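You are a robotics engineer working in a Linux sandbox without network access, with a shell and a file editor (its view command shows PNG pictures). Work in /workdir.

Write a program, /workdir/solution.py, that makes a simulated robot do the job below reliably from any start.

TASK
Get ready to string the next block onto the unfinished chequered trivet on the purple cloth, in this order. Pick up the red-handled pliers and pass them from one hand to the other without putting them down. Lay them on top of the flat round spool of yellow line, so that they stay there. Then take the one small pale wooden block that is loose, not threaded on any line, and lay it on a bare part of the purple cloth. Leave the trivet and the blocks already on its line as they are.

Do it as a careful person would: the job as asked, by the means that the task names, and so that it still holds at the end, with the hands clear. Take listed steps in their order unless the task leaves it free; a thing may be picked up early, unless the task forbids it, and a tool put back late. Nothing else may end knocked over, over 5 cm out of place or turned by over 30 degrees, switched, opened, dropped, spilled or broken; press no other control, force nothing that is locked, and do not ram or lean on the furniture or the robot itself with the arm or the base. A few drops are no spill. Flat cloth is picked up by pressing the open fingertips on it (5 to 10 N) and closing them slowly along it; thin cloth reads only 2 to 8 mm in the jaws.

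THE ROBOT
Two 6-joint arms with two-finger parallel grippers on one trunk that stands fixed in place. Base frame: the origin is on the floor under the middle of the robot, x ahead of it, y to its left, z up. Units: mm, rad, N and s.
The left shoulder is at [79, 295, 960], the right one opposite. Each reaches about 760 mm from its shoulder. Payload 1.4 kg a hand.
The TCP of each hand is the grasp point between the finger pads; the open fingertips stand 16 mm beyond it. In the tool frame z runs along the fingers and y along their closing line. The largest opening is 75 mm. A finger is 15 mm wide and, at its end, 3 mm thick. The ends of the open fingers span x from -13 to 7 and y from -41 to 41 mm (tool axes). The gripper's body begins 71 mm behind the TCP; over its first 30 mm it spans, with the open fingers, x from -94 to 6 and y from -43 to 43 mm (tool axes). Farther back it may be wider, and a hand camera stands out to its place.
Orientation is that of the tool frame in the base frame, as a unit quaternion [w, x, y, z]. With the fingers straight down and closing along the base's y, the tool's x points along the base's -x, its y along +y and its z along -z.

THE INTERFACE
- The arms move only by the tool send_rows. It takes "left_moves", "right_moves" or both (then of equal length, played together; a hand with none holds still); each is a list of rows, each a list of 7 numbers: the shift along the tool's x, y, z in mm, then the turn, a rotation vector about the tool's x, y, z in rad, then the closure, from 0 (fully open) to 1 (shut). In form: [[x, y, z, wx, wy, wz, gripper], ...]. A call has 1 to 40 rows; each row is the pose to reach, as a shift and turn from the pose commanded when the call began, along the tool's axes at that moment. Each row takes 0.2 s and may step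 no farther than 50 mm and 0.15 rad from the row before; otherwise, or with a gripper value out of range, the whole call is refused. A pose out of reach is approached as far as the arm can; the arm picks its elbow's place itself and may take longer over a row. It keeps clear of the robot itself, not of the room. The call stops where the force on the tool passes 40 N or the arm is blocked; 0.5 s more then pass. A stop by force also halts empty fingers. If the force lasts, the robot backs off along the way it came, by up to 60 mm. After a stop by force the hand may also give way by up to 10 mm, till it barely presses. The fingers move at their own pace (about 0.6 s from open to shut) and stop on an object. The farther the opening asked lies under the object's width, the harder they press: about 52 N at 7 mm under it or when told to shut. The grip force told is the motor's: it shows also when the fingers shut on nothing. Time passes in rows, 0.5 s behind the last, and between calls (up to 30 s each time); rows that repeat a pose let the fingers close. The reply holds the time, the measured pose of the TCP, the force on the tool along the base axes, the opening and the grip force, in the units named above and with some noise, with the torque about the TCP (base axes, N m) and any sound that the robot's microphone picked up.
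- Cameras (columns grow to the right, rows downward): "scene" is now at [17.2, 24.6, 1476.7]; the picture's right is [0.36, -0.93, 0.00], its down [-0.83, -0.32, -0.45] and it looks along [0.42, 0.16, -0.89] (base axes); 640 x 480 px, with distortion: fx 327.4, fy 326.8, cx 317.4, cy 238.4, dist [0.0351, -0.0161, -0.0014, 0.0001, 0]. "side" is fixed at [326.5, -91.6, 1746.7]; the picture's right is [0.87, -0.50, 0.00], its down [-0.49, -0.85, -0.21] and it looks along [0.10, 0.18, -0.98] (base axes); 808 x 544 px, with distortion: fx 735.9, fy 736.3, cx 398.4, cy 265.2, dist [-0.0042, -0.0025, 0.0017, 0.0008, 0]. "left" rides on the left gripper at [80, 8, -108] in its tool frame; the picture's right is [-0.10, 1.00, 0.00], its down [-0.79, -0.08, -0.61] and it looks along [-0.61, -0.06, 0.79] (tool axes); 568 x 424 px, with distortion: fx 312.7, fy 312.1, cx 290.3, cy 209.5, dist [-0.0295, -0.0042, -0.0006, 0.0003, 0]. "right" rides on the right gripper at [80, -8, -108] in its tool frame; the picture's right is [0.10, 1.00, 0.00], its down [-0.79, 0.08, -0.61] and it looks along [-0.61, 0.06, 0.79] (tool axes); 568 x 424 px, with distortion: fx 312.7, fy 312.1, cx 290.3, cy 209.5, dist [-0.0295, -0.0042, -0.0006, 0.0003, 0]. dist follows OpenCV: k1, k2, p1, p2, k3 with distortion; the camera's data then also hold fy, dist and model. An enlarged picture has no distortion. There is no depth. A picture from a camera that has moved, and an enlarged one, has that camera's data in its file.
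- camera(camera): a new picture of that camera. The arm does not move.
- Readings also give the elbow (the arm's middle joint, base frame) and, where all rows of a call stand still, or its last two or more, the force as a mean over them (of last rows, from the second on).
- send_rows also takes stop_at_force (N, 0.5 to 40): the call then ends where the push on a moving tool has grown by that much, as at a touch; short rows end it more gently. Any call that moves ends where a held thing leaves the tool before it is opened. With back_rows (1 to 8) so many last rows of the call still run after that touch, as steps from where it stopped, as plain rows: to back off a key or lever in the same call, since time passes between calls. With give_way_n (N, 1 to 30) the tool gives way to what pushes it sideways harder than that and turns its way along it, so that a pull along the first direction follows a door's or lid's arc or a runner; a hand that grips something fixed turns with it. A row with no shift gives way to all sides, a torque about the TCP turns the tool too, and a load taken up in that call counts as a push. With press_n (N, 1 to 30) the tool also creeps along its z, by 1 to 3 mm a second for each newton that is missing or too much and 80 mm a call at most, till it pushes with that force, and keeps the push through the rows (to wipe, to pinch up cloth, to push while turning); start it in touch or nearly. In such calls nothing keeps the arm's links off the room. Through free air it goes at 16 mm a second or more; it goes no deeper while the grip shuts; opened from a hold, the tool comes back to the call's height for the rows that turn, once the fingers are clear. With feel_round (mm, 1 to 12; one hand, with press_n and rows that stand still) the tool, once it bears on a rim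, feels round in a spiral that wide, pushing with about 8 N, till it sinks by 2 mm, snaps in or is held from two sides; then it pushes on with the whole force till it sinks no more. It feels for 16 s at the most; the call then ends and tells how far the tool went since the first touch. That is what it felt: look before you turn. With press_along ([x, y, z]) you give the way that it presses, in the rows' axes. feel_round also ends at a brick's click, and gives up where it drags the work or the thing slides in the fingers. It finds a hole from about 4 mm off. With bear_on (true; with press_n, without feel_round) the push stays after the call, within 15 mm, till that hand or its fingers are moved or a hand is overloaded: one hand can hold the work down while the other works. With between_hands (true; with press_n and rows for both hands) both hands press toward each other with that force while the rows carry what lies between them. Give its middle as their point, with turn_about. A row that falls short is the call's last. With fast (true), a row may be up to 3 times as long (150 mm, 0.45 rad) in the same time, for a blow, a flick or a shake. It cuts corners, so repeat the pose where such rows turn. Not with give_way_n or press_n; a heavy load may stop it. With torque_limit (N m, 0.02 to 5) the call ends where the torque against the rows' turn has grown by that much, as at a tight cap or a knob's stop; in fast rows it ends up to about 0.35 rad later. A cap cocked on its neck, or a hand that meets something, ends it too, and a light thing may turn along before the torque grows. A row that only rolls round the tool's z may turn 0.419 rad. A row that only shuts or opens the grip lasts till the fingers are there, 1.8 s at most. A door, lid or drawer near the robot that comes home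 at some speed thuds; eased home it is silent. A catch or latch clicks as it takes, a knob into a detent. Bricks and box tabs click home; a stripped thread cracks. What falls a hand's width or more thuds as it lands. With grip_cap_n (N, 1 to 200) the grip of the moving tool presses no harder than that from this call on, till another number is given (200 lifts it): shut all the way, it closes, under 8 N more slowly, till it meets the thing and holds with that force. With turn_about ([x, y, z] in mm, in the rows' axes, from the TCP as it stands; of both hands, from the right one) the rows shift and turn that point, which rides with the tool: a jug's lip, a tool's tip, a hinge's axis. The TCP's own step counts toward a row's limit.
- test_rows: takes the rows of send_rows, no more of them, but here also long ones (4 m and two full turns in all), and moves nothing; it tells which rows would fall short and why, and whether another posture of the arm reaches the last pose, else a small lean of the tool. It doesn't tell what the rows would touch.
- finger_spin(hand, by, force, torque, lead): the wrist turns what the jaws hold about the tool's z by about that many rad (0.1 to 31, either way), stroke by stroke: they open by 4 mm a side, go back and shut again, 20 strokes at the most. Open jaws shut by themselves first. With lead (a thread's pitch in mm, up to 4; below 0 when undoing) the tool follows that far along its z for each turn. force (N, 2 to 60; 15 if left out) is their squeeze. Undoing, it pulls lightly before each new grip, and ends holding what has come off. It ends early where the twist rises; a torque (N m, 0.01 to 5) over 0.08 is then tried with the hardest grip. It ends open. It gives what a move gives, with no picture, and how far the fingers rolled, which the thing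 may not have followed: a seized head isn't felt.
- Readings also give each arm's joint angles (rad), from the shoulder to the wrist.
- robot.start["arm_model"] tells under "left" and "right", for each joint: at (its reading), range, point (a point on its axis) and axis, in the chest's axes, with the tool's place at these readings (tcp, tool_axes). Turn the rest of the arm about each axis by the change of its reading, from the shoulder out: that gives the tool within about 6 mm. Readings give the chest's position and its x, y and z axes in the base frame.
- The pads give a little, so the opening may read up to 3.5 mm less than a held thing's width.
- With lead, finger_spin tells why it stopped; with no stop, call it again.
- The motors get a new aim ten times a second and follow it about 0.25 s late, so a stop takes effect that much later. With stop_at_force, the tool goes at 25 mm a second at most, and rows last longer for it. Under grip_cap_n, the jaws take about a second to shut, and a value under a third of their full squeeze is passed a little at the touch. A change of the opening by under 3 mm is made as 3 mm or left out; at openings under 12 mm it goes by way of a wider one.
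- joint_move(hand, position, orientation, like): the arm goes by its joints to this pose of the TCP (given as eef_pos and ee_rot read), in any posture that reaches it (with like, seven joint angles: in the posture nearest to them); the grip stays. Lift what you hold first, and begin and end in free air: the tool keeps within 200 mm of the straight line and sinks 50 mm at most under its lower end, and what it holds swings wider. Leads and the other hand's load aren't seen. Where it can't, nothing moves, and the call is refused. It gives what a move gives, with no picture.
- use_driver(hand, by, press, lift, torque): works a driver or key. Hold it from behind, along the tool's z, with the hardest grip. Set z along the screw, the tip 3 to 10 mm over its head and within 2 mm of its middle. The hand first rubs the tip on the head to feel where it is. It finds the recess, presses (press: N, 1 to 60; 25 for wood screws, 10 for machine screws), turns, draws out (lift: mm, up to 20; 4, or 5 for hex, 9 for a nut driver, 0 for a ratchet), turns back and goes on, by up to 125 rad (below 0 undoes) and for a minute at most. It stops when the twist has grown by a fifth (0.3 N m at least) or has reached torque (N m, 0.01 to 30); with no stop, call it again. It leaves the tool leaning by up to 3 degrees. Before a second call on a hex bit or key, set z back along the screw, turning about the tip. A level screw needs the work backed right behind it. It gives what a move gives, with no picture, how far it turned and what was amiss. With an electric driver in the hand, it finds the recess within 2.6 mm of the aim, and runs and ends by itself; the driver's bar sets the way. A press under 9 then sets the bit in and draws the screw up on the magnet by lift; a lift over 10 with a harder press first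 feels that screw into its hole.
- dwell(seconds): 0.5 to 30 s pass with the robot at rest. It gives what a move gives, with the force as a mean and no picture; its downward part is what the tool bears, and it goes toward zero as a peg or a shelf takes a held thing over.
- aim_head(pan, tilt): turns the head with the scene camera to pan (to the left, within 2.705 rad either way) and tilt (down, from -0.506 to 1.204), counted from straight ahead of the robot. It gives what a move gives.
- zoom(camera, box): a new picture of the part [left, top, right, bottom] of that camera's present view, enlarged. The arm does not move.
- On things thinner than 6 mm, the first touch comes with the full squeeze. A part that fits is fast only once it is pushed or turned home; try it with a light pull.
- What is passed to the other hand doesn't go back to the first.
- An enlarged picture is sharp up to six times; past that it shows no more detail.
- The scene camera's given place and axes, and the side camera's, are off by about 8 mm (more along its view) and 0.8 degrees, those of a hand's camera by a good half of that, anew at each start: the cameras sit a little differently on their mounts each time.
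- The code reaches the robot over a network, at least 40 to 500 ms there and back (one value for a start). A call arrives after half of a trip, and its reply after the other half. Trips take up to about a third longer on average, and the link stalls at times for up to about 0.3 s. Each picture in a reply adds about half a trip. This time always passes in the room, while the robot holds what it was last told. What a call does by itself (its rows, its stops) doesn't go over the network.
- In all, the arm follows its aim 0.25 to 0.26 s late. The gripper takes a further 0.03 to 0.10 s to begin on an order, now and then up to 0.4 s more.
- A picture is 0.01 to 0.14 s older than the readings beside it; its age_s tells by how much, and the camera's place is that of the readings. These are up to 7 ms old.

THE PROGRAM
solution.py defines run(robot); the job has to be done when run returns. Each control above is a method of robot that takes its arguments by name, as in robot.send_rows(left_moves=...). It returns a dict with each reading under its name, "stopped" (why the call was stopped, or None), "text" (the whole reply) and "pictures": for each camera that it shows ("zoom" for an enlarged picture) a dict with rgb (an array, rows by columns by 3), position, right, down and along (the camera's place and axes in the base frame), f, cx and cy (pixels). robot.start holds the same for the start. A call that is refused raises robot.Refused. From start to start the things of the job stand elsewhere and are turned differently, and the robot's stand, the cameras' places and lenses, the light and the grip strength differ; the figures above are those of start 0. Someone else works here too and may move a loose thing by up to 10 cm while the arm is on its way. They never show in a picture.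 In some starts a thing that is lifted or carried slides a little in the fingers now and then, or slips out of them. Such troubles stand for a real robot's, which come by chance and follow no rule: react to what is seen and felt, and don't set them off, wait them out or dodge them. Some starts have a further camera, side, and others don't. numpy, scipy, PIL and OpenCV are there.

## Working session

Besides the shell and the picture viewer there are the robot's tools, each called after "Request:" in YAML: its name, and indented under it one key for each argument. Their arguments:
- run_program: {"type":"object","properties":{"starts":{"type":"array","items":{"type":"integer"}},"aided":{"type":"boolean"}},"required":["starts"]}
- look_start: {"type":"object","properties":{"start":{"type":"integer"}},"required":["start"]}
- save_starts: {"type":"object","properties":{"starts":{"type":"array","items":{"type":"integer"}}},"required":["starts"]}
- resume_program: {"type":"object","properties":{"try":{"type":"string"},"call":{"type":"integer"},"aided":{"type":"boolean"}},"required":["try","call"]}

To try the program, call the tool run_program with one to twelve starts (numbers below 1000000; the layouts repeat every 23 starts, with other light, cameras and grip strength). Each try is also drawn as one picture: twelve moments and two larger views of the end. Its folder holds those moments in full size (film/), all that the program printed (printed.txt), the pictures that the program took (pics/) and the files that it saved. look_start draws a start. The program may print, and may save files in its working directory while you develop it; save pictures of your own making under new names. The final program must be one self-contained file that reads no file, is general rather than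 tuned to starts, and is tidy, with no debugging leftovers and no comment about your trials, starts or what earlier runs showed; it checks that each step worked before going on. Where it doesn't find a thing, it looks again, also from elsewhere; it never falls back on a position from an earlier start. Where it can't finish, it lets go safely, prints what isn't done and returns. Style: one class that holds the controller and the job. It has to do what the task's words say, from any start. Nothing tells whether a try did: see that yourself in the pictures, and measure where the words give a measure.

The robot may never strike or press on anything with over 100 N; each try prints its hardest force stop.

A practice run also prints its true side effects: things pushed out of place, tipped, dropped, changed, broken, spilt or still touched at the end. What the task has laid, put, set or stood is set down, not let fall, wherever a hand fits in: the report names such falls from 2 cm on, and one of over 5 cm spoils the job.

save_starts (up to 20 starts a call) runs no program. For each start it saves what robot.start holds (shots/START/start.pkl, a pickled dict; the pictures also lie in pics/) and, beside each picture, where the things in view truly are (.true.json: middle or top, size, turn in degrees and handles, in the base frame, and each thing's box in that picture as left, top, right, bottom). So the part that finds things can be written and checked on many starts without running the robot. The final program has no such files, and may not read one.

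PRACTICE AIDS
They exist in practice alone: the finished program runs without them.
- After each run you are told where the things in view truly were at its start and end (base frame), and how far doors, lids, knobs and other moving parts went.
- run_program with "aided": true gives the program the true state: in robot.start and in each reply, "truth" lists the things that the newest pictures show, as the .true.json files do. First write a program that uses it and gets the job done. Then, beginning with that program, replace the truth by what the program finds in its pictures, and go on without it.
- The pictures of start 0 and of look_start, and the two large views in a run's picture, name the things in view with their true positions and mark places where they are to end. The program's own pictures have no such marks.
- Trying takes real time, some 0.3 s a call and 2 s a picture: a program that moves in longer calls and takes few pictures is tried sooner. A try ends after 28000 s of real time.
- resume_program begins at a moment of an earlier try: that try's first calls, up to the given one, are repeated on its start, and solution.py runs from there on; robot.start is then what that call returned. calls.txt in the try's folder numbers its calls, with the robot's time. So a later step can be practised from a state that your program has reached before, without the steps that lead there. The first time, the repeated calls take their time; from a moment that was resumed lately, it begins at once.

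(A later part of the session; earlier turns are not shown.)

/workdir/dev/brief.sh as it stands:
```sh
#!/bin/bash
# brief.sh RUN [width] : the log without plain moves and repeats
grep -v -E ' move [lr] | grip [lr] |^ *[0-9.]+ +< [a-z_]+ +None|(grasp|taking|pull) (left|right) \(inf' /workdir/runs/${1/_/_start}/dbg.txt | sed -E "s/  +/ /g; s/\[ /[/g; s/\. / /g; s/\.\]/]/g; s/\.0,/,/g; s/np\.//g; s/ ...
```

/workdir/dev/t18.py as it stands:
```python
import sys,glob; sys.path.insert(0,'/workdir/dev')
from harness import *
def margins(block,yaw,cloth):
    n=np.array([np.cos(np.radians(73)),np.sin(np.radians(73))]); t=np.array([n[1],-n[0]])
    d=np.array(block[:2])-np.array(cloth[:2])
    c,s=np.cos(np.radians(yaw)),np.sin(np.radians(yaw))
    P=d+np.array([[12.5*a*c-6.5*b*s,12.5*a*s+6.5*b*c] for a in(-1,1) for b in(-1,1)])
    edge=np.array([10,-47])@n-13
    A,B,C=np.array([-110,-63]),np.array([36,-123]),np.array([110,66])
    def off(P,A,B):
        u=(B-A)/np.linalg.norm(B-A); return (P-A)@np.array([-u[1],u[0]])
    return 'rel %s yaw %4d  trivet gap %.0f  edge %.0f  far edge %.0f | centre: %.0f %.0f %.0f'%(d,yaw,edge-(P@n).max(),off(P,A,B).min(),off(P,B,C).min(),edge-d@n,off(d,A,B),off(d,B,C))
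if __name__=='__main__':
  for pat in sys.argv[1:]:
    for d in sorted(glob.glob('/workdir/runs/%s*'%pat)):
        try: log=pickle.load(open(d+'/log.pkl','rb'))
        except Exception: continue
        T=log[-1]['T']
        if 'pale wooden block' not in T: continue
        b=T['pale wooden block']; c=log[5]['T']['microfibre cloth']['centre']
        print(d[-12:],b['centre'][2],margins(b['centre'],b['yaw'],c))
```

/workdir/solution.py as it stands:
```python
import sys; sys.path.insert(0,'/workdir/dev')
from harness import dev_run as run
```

```bash
cd /workdir && timeout 500 python dev/t18.py 025 | head -60
```

```text
025_start131 767.0 rel [ 11. -90.] yaw  -41  trivet gap 17  edge 11  far edge 21 | centre: 28 21 35
025_start132 767.0 rel [ 22. -92.] yaw   88  trivet gap 13  edge 9  far edge 14 | centre: 27 23 24
025_start133 767.0 rel [ 11. -90.] yaw  129  trivet gap 15  edge 9  far edge 21 | centre: 28 21 35
025_start134 766.0 rel [ 11. -84.] yaw -166  trivet gap 10  edge 14  far edge 24 | centre: 22 27 37
025_start135 767.0 rel [ 16. -91.] yaw  -91  trivet gap 14  edge 8  far edge 20 | centre: 27 22 30
025_start136 766.0 rel [ 16. -88.] yaw  169  trivet gap 17  edge 16  far edge 18 | centre: 24 25 31
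025_start137 767.0 rel [  8. -89.] yaw  169  trivet gap 20  edge 12  far edge 25 | centre: 28 21 38
025_start138 767.0 rel [ 12. -89.] yaw  179  trivet gap 17  edge 12  far edge 21 | centre: 27 22 35
025_start139 767.0 rel [ 15. -92.] yaw   78  trivet gap 16  edge 7  far edge 22 | centre: 29 21 31
025_start140 767.0 rel [ 17. -93.] yaw -130  trivet gap 15  edge 7  far edge 18 | centre: 29 21 29
025_start141 767.0 rel [ 21. -89.] yaw -173  trivet gap 13  edge 14  far edge 12 | centre: 24 26 26
025_start142 767.0 rel [ 14. -93.] yaw   -2  trivet gap 20  edge 9  far edge 17 | centre: 30 19 31
```

```bash
cd /workdir && dev/brief.sh 025_142 200 | head -150; cat runs/025_start142/printed.txt | tail -20
```

```text
 17 survey #2 {pliers: [302 298 768 ]@-151, spool: [513 -57 782 ]@50, block: [687 149 764 ]@-170, cloth: [508 129 762]@0} yaw 45 {pliers: False, block: False} ..
 17 > pass_pliers
 17 = pliers_grasp left (3.9, [260 274 777.5] z(-151,15), 55.0)
 17 = pliers_grasp right (22.3, [337 314 784.4] z(56,46), 75.0)
 17 = taking right (0.5, [-25 0 4.7] z(0,14))
 17 = taking left (1.3, [-26 0 4.9] z(0,21))
 17 > pick_up left pliers pliers_grasp 200
 17 = pliers_grasp left (3.9, [260 274 777.5] z(-151,15), 55.0)
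 41 sight #7 l pliers [302 298 768 ]@-150 .. off [3 4 2] [-1 -1 -4.2] true [292, 302, 768.0]@-151
 41 = pliers_grasp left (3.6, [260 273 777.5] z(-150,15), 55.0)
 48 sight #8 l pliers [238 285 768 ]@-79 .. off [3 4 4] [-1 -2 -4.5] true [220, 280, 768.0]@-70
 48 = descend left False
 59 sight #9 l pliers [241 286 768 ]@-82 .. off [3 4 3] [-1 -2 -4.7] true [220, 280, 768.0]@-70
 59 = pliers_grasp left (3.3, [249 238 779.4] z(-172,7), 55.0)
 74 sight #10 l pliers [236 285 768 ]@-84 .. off [3 4 2] [-1 -1 -4.1] true [220, 280, 768.0]@-70
 80 sight #11 l pliers [236 287 768 ]@-85 .. off [3 4 3] [-1 -1 -4.3] true [220, 280, 768.0]@-70
 86 sight #12 l pliers [234 292 768 ]@-84 .. off [3 4 4] [-0 -1 -4.3] true [220, 280, 768.0]@-70
 94 sight #13 l pliers None .. off [3 4 2] [-0 -0 -4.9] true [220, 280, 768.0]@-70
 94 = descend left False
 114 < pick_up False
 114 > pass_pliers
 129 survey #14 {pliers: [242 279 768 ]@-82, spool: [513 -57 782 ]@50, block: [687 149 764 ]@-169, cloth: [508 129 762]@0} yaw 45 {pliers: False, block: False} ..
 129 = pliers_grasp left (5.1, [249 233 780.6] z(-106,16), 55.0)
 129 = pliers_grasp right (6, [249 225 777.5] z(98,23), 55.0)
 129 = taking right (0.5, [-25 0 4.7] z(0,14))
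 129 = taking left (1.3, [-26 0 4.9] z(0,21))
 129 > pick_up left pliers pliers_grasp 200
 129 = pliers_grasp left (5.1, [249 233 780.6] z(-106,16), 55.0)
 169 sight #19 l pliers [242 279 768 ]@-85 .. off [10 -1 3] [-0 -1 -4 ] true [220, 280, 768.0]@-70
 169 = pliers_grasp left (6.3, [248 234 780.8] z(-115,23), 55.0)
 175 sight #20 l pliers [240 285 768 ]@-86 .. off [10 -1 4] [0 -2 -4.2] true [220, 280, 768.0]@-70
 181 sight #21 l pliers [240 274 768 ]@-85 .. off [10 -1 4] [0 -2 -3.9] true [220, 280, 768.0]@-70
 188 sight #22 l pliers [240 274 768 ]@-84 .. off [10 -1 4] [0 -2 -3.5] true [220, 280, 768.0]@-70
 199 held #23 l [59 -4 -3.6] x [-0.99 0.07 0.08] z [-0.08 -0.02 -1 ] ..
 199 < pick_up True
 199 > hand_over left right
 205 = taking right (0.8, [-26 0 4.9] z(0,21))
 205 = meeting left [565 82 890.3] z(-71,95)
 226 held #24 l [60 -3 7.1] x [-1 0.05 0.07] z [-0.07 -0.04 -1 ] ..
 242 > close_in right [-26 0 4.9] z(0,21) [510 56 894.8] z(-75,92)
 271 < close_in [-21 -1 13.7] z(-179,21) ..
 276 held #29 r [-20 -0 13.4] x [-0.93 -0.01 0.36] z [-0.36 -0.01 -0.93] ..
 276 > lay_pliers
 276 > put_down right spool
 294 = laying right (0.6, [483 -69 799.7] z(19,21), 61.8)
 306 held #30 r [-20 0 12.7] x [-0.93 -0.01 0.37] z [-0.37 -0.02 -0.93] 0.96/0.85
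 306 sight #30 r spool [513 -57 782 ]@50 0.96/0.85 0.88/0.44 off [8 -8 -5] [-2 4 1.8] true [507, -61, 771.0]@-3
 306 = laying right (0, [483 -68 800 ] z(18,22), 61.8)
 309 held #31 r [-20 0 12.7] x [-0.93 -0.01 0.36] z [-0.36 -0.01 -0.93] ..
 309 sight #31 r spool [513 -56 782 ]@50 .. off [8 -8 -7] [-2 5 2.4] true [507, -61, 771.0]@-3
 317 held #32 r [-20 0 12.9] x [-0.93 -0.01 0.37] z [-0.37 -0.01 -0.93] ..
 317 sight #32 r spool [513 -56 782 ]@50 .. off [8 -8 -6] [-2 5 2.2] true [507, -61, 771.0]@-3
 326 held #33 r [-20 0 12.6] x [-0.92 -0 0.38] z [-0.38 -0.02 -0.92] ..
 326 sight #33 r spool [513 -56 782 ]@50 .. off [8 -8 -6] [-2 5 2.1] true [508, -61, 771.0]@-3
 340 < put_down [504 -59 797 ] z(-28,180)
 350 survey #35 {pliers: [504 -56 790 ]@19, spool: [515 -57 782 ]@-70, block: [687 149 764 ]@-170, cloth: [508 129 762]@0} yaw 45 {pliers: True_, block: False} ..
 350 > lay_block
 350 = block_grasp left (2.8, [680 149 776.8] z(4,40), 35.0)
 350 > pick_up left block block_grasp 25
 375 sight #40 l block [687 149 764 ]@-168 1.00/1.00 off [0 6 0] [2 0 -3.2] true [683, 146, 764.0]@11
 375 = block_grasp left (2, [680 149 776.8] z(6,40), 35.0)
 379 sight #41 l block [687 150 764 ]@-170 1.00/1.00 off [0 6 -0] [3 -0 -3.1] true [683, 146, 764.0]@11
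 383 sight #42 l block [688 153 764 ]@-170 1.00/1.00 off [0 6 -0] [3 -0 -3.3] true [683, 146, 764.0]@11
 387 sight #43 l block [689 153 764 ]@-168 0.88/1.00 off [0 6 0] [3 -0 -3.3] true [683, 146, 764.0]@11
 394 < pick_up True
 394 > put_down left cloth
 394 = laying left (0, [500 129 779.1] z(-0,40), 21.0)
 402 sight #45 l cloth [508 129 762]@0 off [2 5 1] [3 -0 -2.5] 
 405 sight #46 l cloth [508 129 762]@0 off [2 3 1] [3 -0 -2.7] 
 408 sight #47 l cloth [508 129 762]@0 off [0 3 1] [3 -0 -2.8] 
 412 sight #48 l cloth [508 129 762]@0 off [-1 3 1] [3 -0 -3.6] 
 421 < put_down [511 127 765.7] z(152,179)
 434 survey #50 {pliers: [505 -56 790 ]@19, spool: [515 -57 782 ]@-40, block: [511 126 764 ]@-4, cloth: [508 129 762]@0} yaw 45 {pliers: True_, block: False} ..
 434 > let_go
 434 END cpu 194 {pliers: True_, block: True_}
```

```bash
cd /workdir && cat dev/parts/f_job.py
```

```text
    # ------------------------------------------------------------------------------------------ taking and laying

    def holder(self, name):
        return next((hand for hand in SIDE if self.held[hand] and self.held[hand][0] == name), None)

    def come_down(self, hand, name, planner):
        """Lands a hand as the planner has it for a thing or a place, looking afresh at each stage.

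        Gives the plan that was followed, or None with the hand up again.
        """
        self.park(OTHER[hand])
        loaded = bool(self.held[hand])
        for attempt in range(5):
            place, held = self.places[name], self.held[hand]
            plan = cost, goal, opening, *_ = planner(hand, place)
            if cost == np.inf:
                break
            if not loaded and opening != self.asked[hand]:
                self.grip(hand, opening)
            hover, (position, axes) = backed_off(goal, HOVER), self.pose(hand)
            there = attempt and np.linalg.norm(hover[0] - position) < 45 and angle_between(hover[1], axes) < 0.35
            going = there or self.travel(hand, hover) and self.sight(hand, name)
            if going and attempt:       # the first plan only serves to get a close look
                if self.descend(hand, name, goal, place, held):
                    return plan
                going = self.rise(hand) and self.places[name] and self.sight(hand, name)
            if attempt or not going:
                self.setbacks.append(goal)
            if not going or loaded != bool(self.held[hand]):
                break
        self.rise(hand)
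        return None

    def descend(self, hand, name, planned, place, held):
        """Goes down in stages, following the thing, till the hand bears lightly.

        The goal was planned for this place and load.  False if it no longer fits them, or was missed.
        """
        def followed():
            now = self.places[name]
            position = planned[0] + now[0] - place[0]
            if name == "pliers":
                position = compose(now, compose(inverse(place), planned))[0]
            swung = name != "spool" and angle_between(now[1], place[1]) > 0.3
            slid = held and not self.holds_as(hand, held)
            return None if swung or slid or level_distance(position, planned[0]) > 14 else (position, planned[1])

        goal = followed()
        for distance, pace in ((40, 8), (18, 4), (0, 4)):
            moved = goal and (self.line(hand, backed_off(goal, distance), pace) if distance else self.land(hand, goal))
            goal = moved and self.sight(hand, name) and followed()
        position = self.pose(hand)[0]
        return bool(goal) and level_distance(position, goal[0]) < 9 and position[2] < goal[0][2] + 12

    def land(self, hand, goal):
        """Presses down at a pose.  Where nothing holds the soft arm up, the hand is higher than believed."""
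        aim = goal[0] - PRESS * UP, goal[1]
        for correction in (0, 5, 5):
            self.offset[hand][2] += correction
            if not self.line(hand, aim, pace=4, learn=False):
                return False
            if self.pose(hand)[0][2] > aim[0][2] + 2.5:
                break
        return True

    def holds_as(self, hand, held):
        """Whether the hand still holds its load about as it did."""
        return bool(self.held[hand]) and np.abs(span_of(self.held[hand]) - span_of(held)).max() < 12

    def ease(self, hand):
        """Takes the push off a hand that has landed, so that its fingers drag nothing as they move."""
        position, axes = self.pose(hand)
        self.line(hand, (position + EASE * UP, axes), pace=4, learn=False, start=(position - PRESS * UP, axes))

    def pick_up(self, hand, name, planner, force):
        if not self.come_down(hand, name, planner):
            return False
        if on_map(distance_from(self.bare), placed(self.pose(hand), fingertips(self.opening(hand)))).min() < 20:
            self.ease(hand)
        pose, wide = compose(inverse(self.pose(hand)), self.places[name]), self.asked[hand]
        self.grip(hand, 0, force)
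        if self.opening(hand) < {"pliers": 18, "block": 3}[name]:
            self.setbacks.append(self.pose(hand))
            self.grip(hand, wide)
            self.rise(hand)
            return False
        self.held[hand] = name, squared_up(pose)
        self.note(name, None)
        self.rise(hand)
        if self.held[hand]:
            self.look(hand)
        return bool(self.held[hand])

    def put_down(self, hand, place):
        """Sets what the hand holds down on a place and draws back.  Gives the pose that it was left in, or None."""
        if not self.come_down(hand, place, self.laying):
            return None
        pose = compose(self.pose(hand), self.held[hand][1])
        self.release(hand)
        return pose

    def release(self, hand):
        """Lets go of a load that has landed, opening only a little till the fingers are clear."""
        landed, opening = self.pose(hand), self.opening(hand)
        self.ease(hand)
        self.held[hand] = None
        self.grip(hand, opening + RELEASE)
        self.line(hand, backed_off(landed, 12), pace=4)
        self.grip(hand, opening + RELEASE + 12)
        self.rise(hand)

    def hand_over(self, giver, taker):
        """The giver holds the pliers out; the taker grips them from their far face and draws them away."""
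        self.park(taker)
        self.grip(taker, FULL_OPENING)
        offered = self.held[giver][1]
        grip = self.taking(taker, pads_on(offered)[0], np.arcsin(offered[1][2, 0]))[1]
        offer = self.meeting(giver, taker, grip)
        self.setbacks.append(offer)         # should it come to another try, that will be made differently
        if not self.travel(giver, offer):
            return
        self.check_grip(giver, self.hand_picture(giver))
        if not self.held[giver]:
            return
        pliers = compose(compose(self.pose(giver), self.held[giver][1]), TURNED_OVER)
        if not self.travel(taker, compose(pliers, backed_off(grip, STAND_OFF))):
            return
        seen = self.close_in(taker, grip, pliers)
        if seen:
            self.held[taker], self.held[giver], self.taker = ("pliers", seen), None, taker
            pliers = compose(self.pose(taker), seen)
        self.grip(giver if seen else taker, FULL_OPENING)
        if not self.line(taker, compose(pliers, backed_off(compose(inverse(pliers), self.pose(taker)), HOVER)), pace=7):
            self.line(giver, compose(self.pose(giver), (np.array([0, 0, -40.0]), np.eye(3))), pace=7)
        self.check_grip(taker, self.hand_picture(taker))

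    def close_in(self, taker, grip, pliers):
        """Comes up to offered pliers by the hand's own camera and grips them.  Gives their pose in it, or None."""
        offer, spread = self.held[OTHER[taker]], np.repeat([15, 0.1], 3)
        pivot = pads_on(offer[1]) * [1, -1, -1]
        for distance in (55, 26, 0, 0, 0, 0):
            seen, match, _ = fit_held_pliers(self.hand_picture(taker), compose(inverse(self.pose(taker)), pliers),
                                             spread, pivot)[0]
            if match < 0.58 or not self.held[OTHER[taker]]:
                break
            pliers, spread = compose(self.pose(taker), seen), np.repeat([4, 0.03], 3)
            if (np.abs(inverse(seen)[0] - grip[0]) < [6, 4, 3]).all():
                self.grip(taker, 0)
                return seen if self.opening(taker) > (20 if grip[0][0] > 30 else 43) else None
            if not self.line(taker, compose(pliers, backed_off(grip, distance)), pace=6):
                break
        return None

    def pull(self, name, hands, planner):
        """Slides a thing with the best placed of these hands, and looks where it has got to."""
        hand = min(hands, key=lambda side: planner(side, self.places[name])[0])
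        plan = self.come_down(hand, name, planner)
        if not plan:
            return False
        (position, axes), (opening, way), start = self.pose(hand), plan[2:], self.places[name][0]
        pressed = position - 1.5 * PRESS * UP
        self.grip(hand, 0, 25)
        self.line(hand, (pressed + way, axes), pace=4, learn=False, start=(pressed, axes))
        self.grip(hand, opening)
        self.rise(hand)
        self.note(name, self.find(self.look(hand), name, self.where(name) & within(start + way / 2, 110)))
        return bool(self.places[name])

    def bring_in_reach(self, name, hands, bearable):
        """Slides a thing that lies too far or too near till one of these hands can grasp it.  False if it is lost."""
        grasp, pull = (self.block_grasp, self.block_pull) if name == "block" else (self.pliers_grasp, self.pliers_pull)
        for pulls in range(4):
            cost = min(grasp(hand, self.places[name])[0] for hand in hands)
            if cost < bearable + 3 * pulls or not self.pull(name, hands, pull):
                break
        return bool(self.places[name])

    # ------------------------------------------------------------------------------------------ the job

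    def pass_pliers(self):
        giver = self.holder("pliers")
        if not giver:
            if self.places["block"] and level_distance(self.places["block"][0], self.places["spool"][0]) < 160:
                self.bring_in_reach("block", SIDE, 4.5)       # before the pliers are in the way
            if not (self.locate("pliers") and self.bring_in_reach("pliers", SIDE, 18)):
                return
            giver = min(SIDE, key=lambda hand: self.pliers_grasp(hand, self.places["pliers"])[0]
                        + min(self.taking(OTHER[hand], 50, 0.2)[0], 100))
            if not self.pick_up(giver, "pliers", self.pliers_grasp, 200):
                return
        self.hand_over(giver, OTHER[giver])

    def lay_pliers(self):
        hand = self.taker
        if not self.held[hand]:
            if not self.locate("pliers"):
                return
            if self.off_centre(self.places["pliers"]) == np.inf:
                self.bring_in_reach("pliers", [hand], 40)
            if not (self.places["pliers"] and self.pick_up(hand, "pliers", self.pliers_grasp, 200)):
                return
        left_as = self.put_down(hand, "spool")
        if left_as:
            level = lying(*left_as[0][:2], yaw_of(left_as), self.places["spool"][0][2] + PLIERS_HALF_HEIGHT)
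            pliers = track_thing(self.look(hand), "pliers", level, 8)
            self.laid["pliers"] = bool(pliers) and self.off_centre(pliers) < WELL_LAID
            self.note("pliers", pliers)
            self.survey()

    def lay_block(self):
        hand = self.holder("block")
        if not hand:
            if not (self.locate("block") and self.bring_in_reach("block", SIDE, 4.5)):
                return
            hand = min(SIDE, key=lambda side: self.block_grasp(side, self.places["block"])[0])
            if not self.pick_up(hand, "block", self.block_grasp, 25):
                return
        left_as = self.put_down(hand, "cloth")
        if left_as:
            block = track_thing(self.look(hand), "block", lying(*left_as[0][:2], yaw_of(left_as), TABLE + 6), 6)
            self.survey()
            block = self.places["block"] or block
            self.laid["block"] = self.laid["pliers"] and bool(block) and on_map(self.bare, block[0])

    def let_go(self):
        """Sets down whatever a hand still holds on the freest part of the table near it or, failing that, below it."""
        for hand in SIDE:
            for reach in (430, 560):
                if self.held[hand]:
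                    off_reach = np.abs(level_distance(MAP_GRID, arm_base(hand)) - reach)
                    self.places["table"] = best_spot(np.minimum(self.free, 100) - off_reach), np.eye(3)
                    self.put_down(hand, "table")
            if self.held[hand]:
                position, axes = self.pose(hand)
                feet = placed((position, axes), np.vstack([span_of(self.held[hand]), hand_hull(self.opening(hand))]))
                drop = (feet[:, 2] - on_map(self.relief, feet)).min() + PRESS
                self.line(hand, (position - drop * UP, axes), pace=5, learn=False)
                self.release(hand)

    def steps_left(self):
        steps = [(self.taker, self.pass_pliers, "pass the pliers from one hand to the other"),
                 (self.laid["pliers"], self.lay_pliers, "lay the pliers on the spool"),
                 (self.laid["block"], self.lay_block, "lay the loose block on the cloth")]
        return [(step, words) for done, step, words in steps if not done]

    def work(self):
        for hand in SIDE:
            self.hand_picture(hand)
        tries = {}
        while self.steps_left():
            step, words = self.steps_left()[0]
            tries[words] = tries.get(words, 0) + 1
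            if tries[words] > TRIES:
                break
            try:
                if self.locate("cloth") and self.locate("spool"):
                    step()
            except self.robot.Refused as refusal:
                print("A call was refused:", refusal)
        self.let_go()
        for hand in SIDE:
            self.park(hand)
        for _, words in self.steps_left():
            print("Not done:", words)


def run(robot):
    Job(robot).work()
```

```bash
cd /workdir && cp dev/job.py solution.py && python -c "import ast,sys; ast.parse(open('solution.py').read()); print('ok')" && grep -nE "open\(|pickle|truth|np\.load|imread|dbg|start0|print\(" solution.py
```

```text
ok
699:def footprint(name, pose):
1049:            pliers = find_thing(picture, name, where & grown(footprint("spool", spool), 40), spool[0][2])
1070:                    where &= ~footprint(other, self.places[other])
1079:            self.clutter = grown(grown(self.clutter & (distance_from(footprint(name, pose)) > 18), -8), 8)
1086:            solids.append((footprint("pliers", self.places["pliers"]), SPOOL_HEIGHT + 2 * PLIERS_HALF_HEIGHT))
1267:            free = np.minimum(free, 30 + distance_from(footprint("block", self.places["block"])))
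1602:                print("A call was refused:", refusal)
1607:            print("Not done:", words)
```

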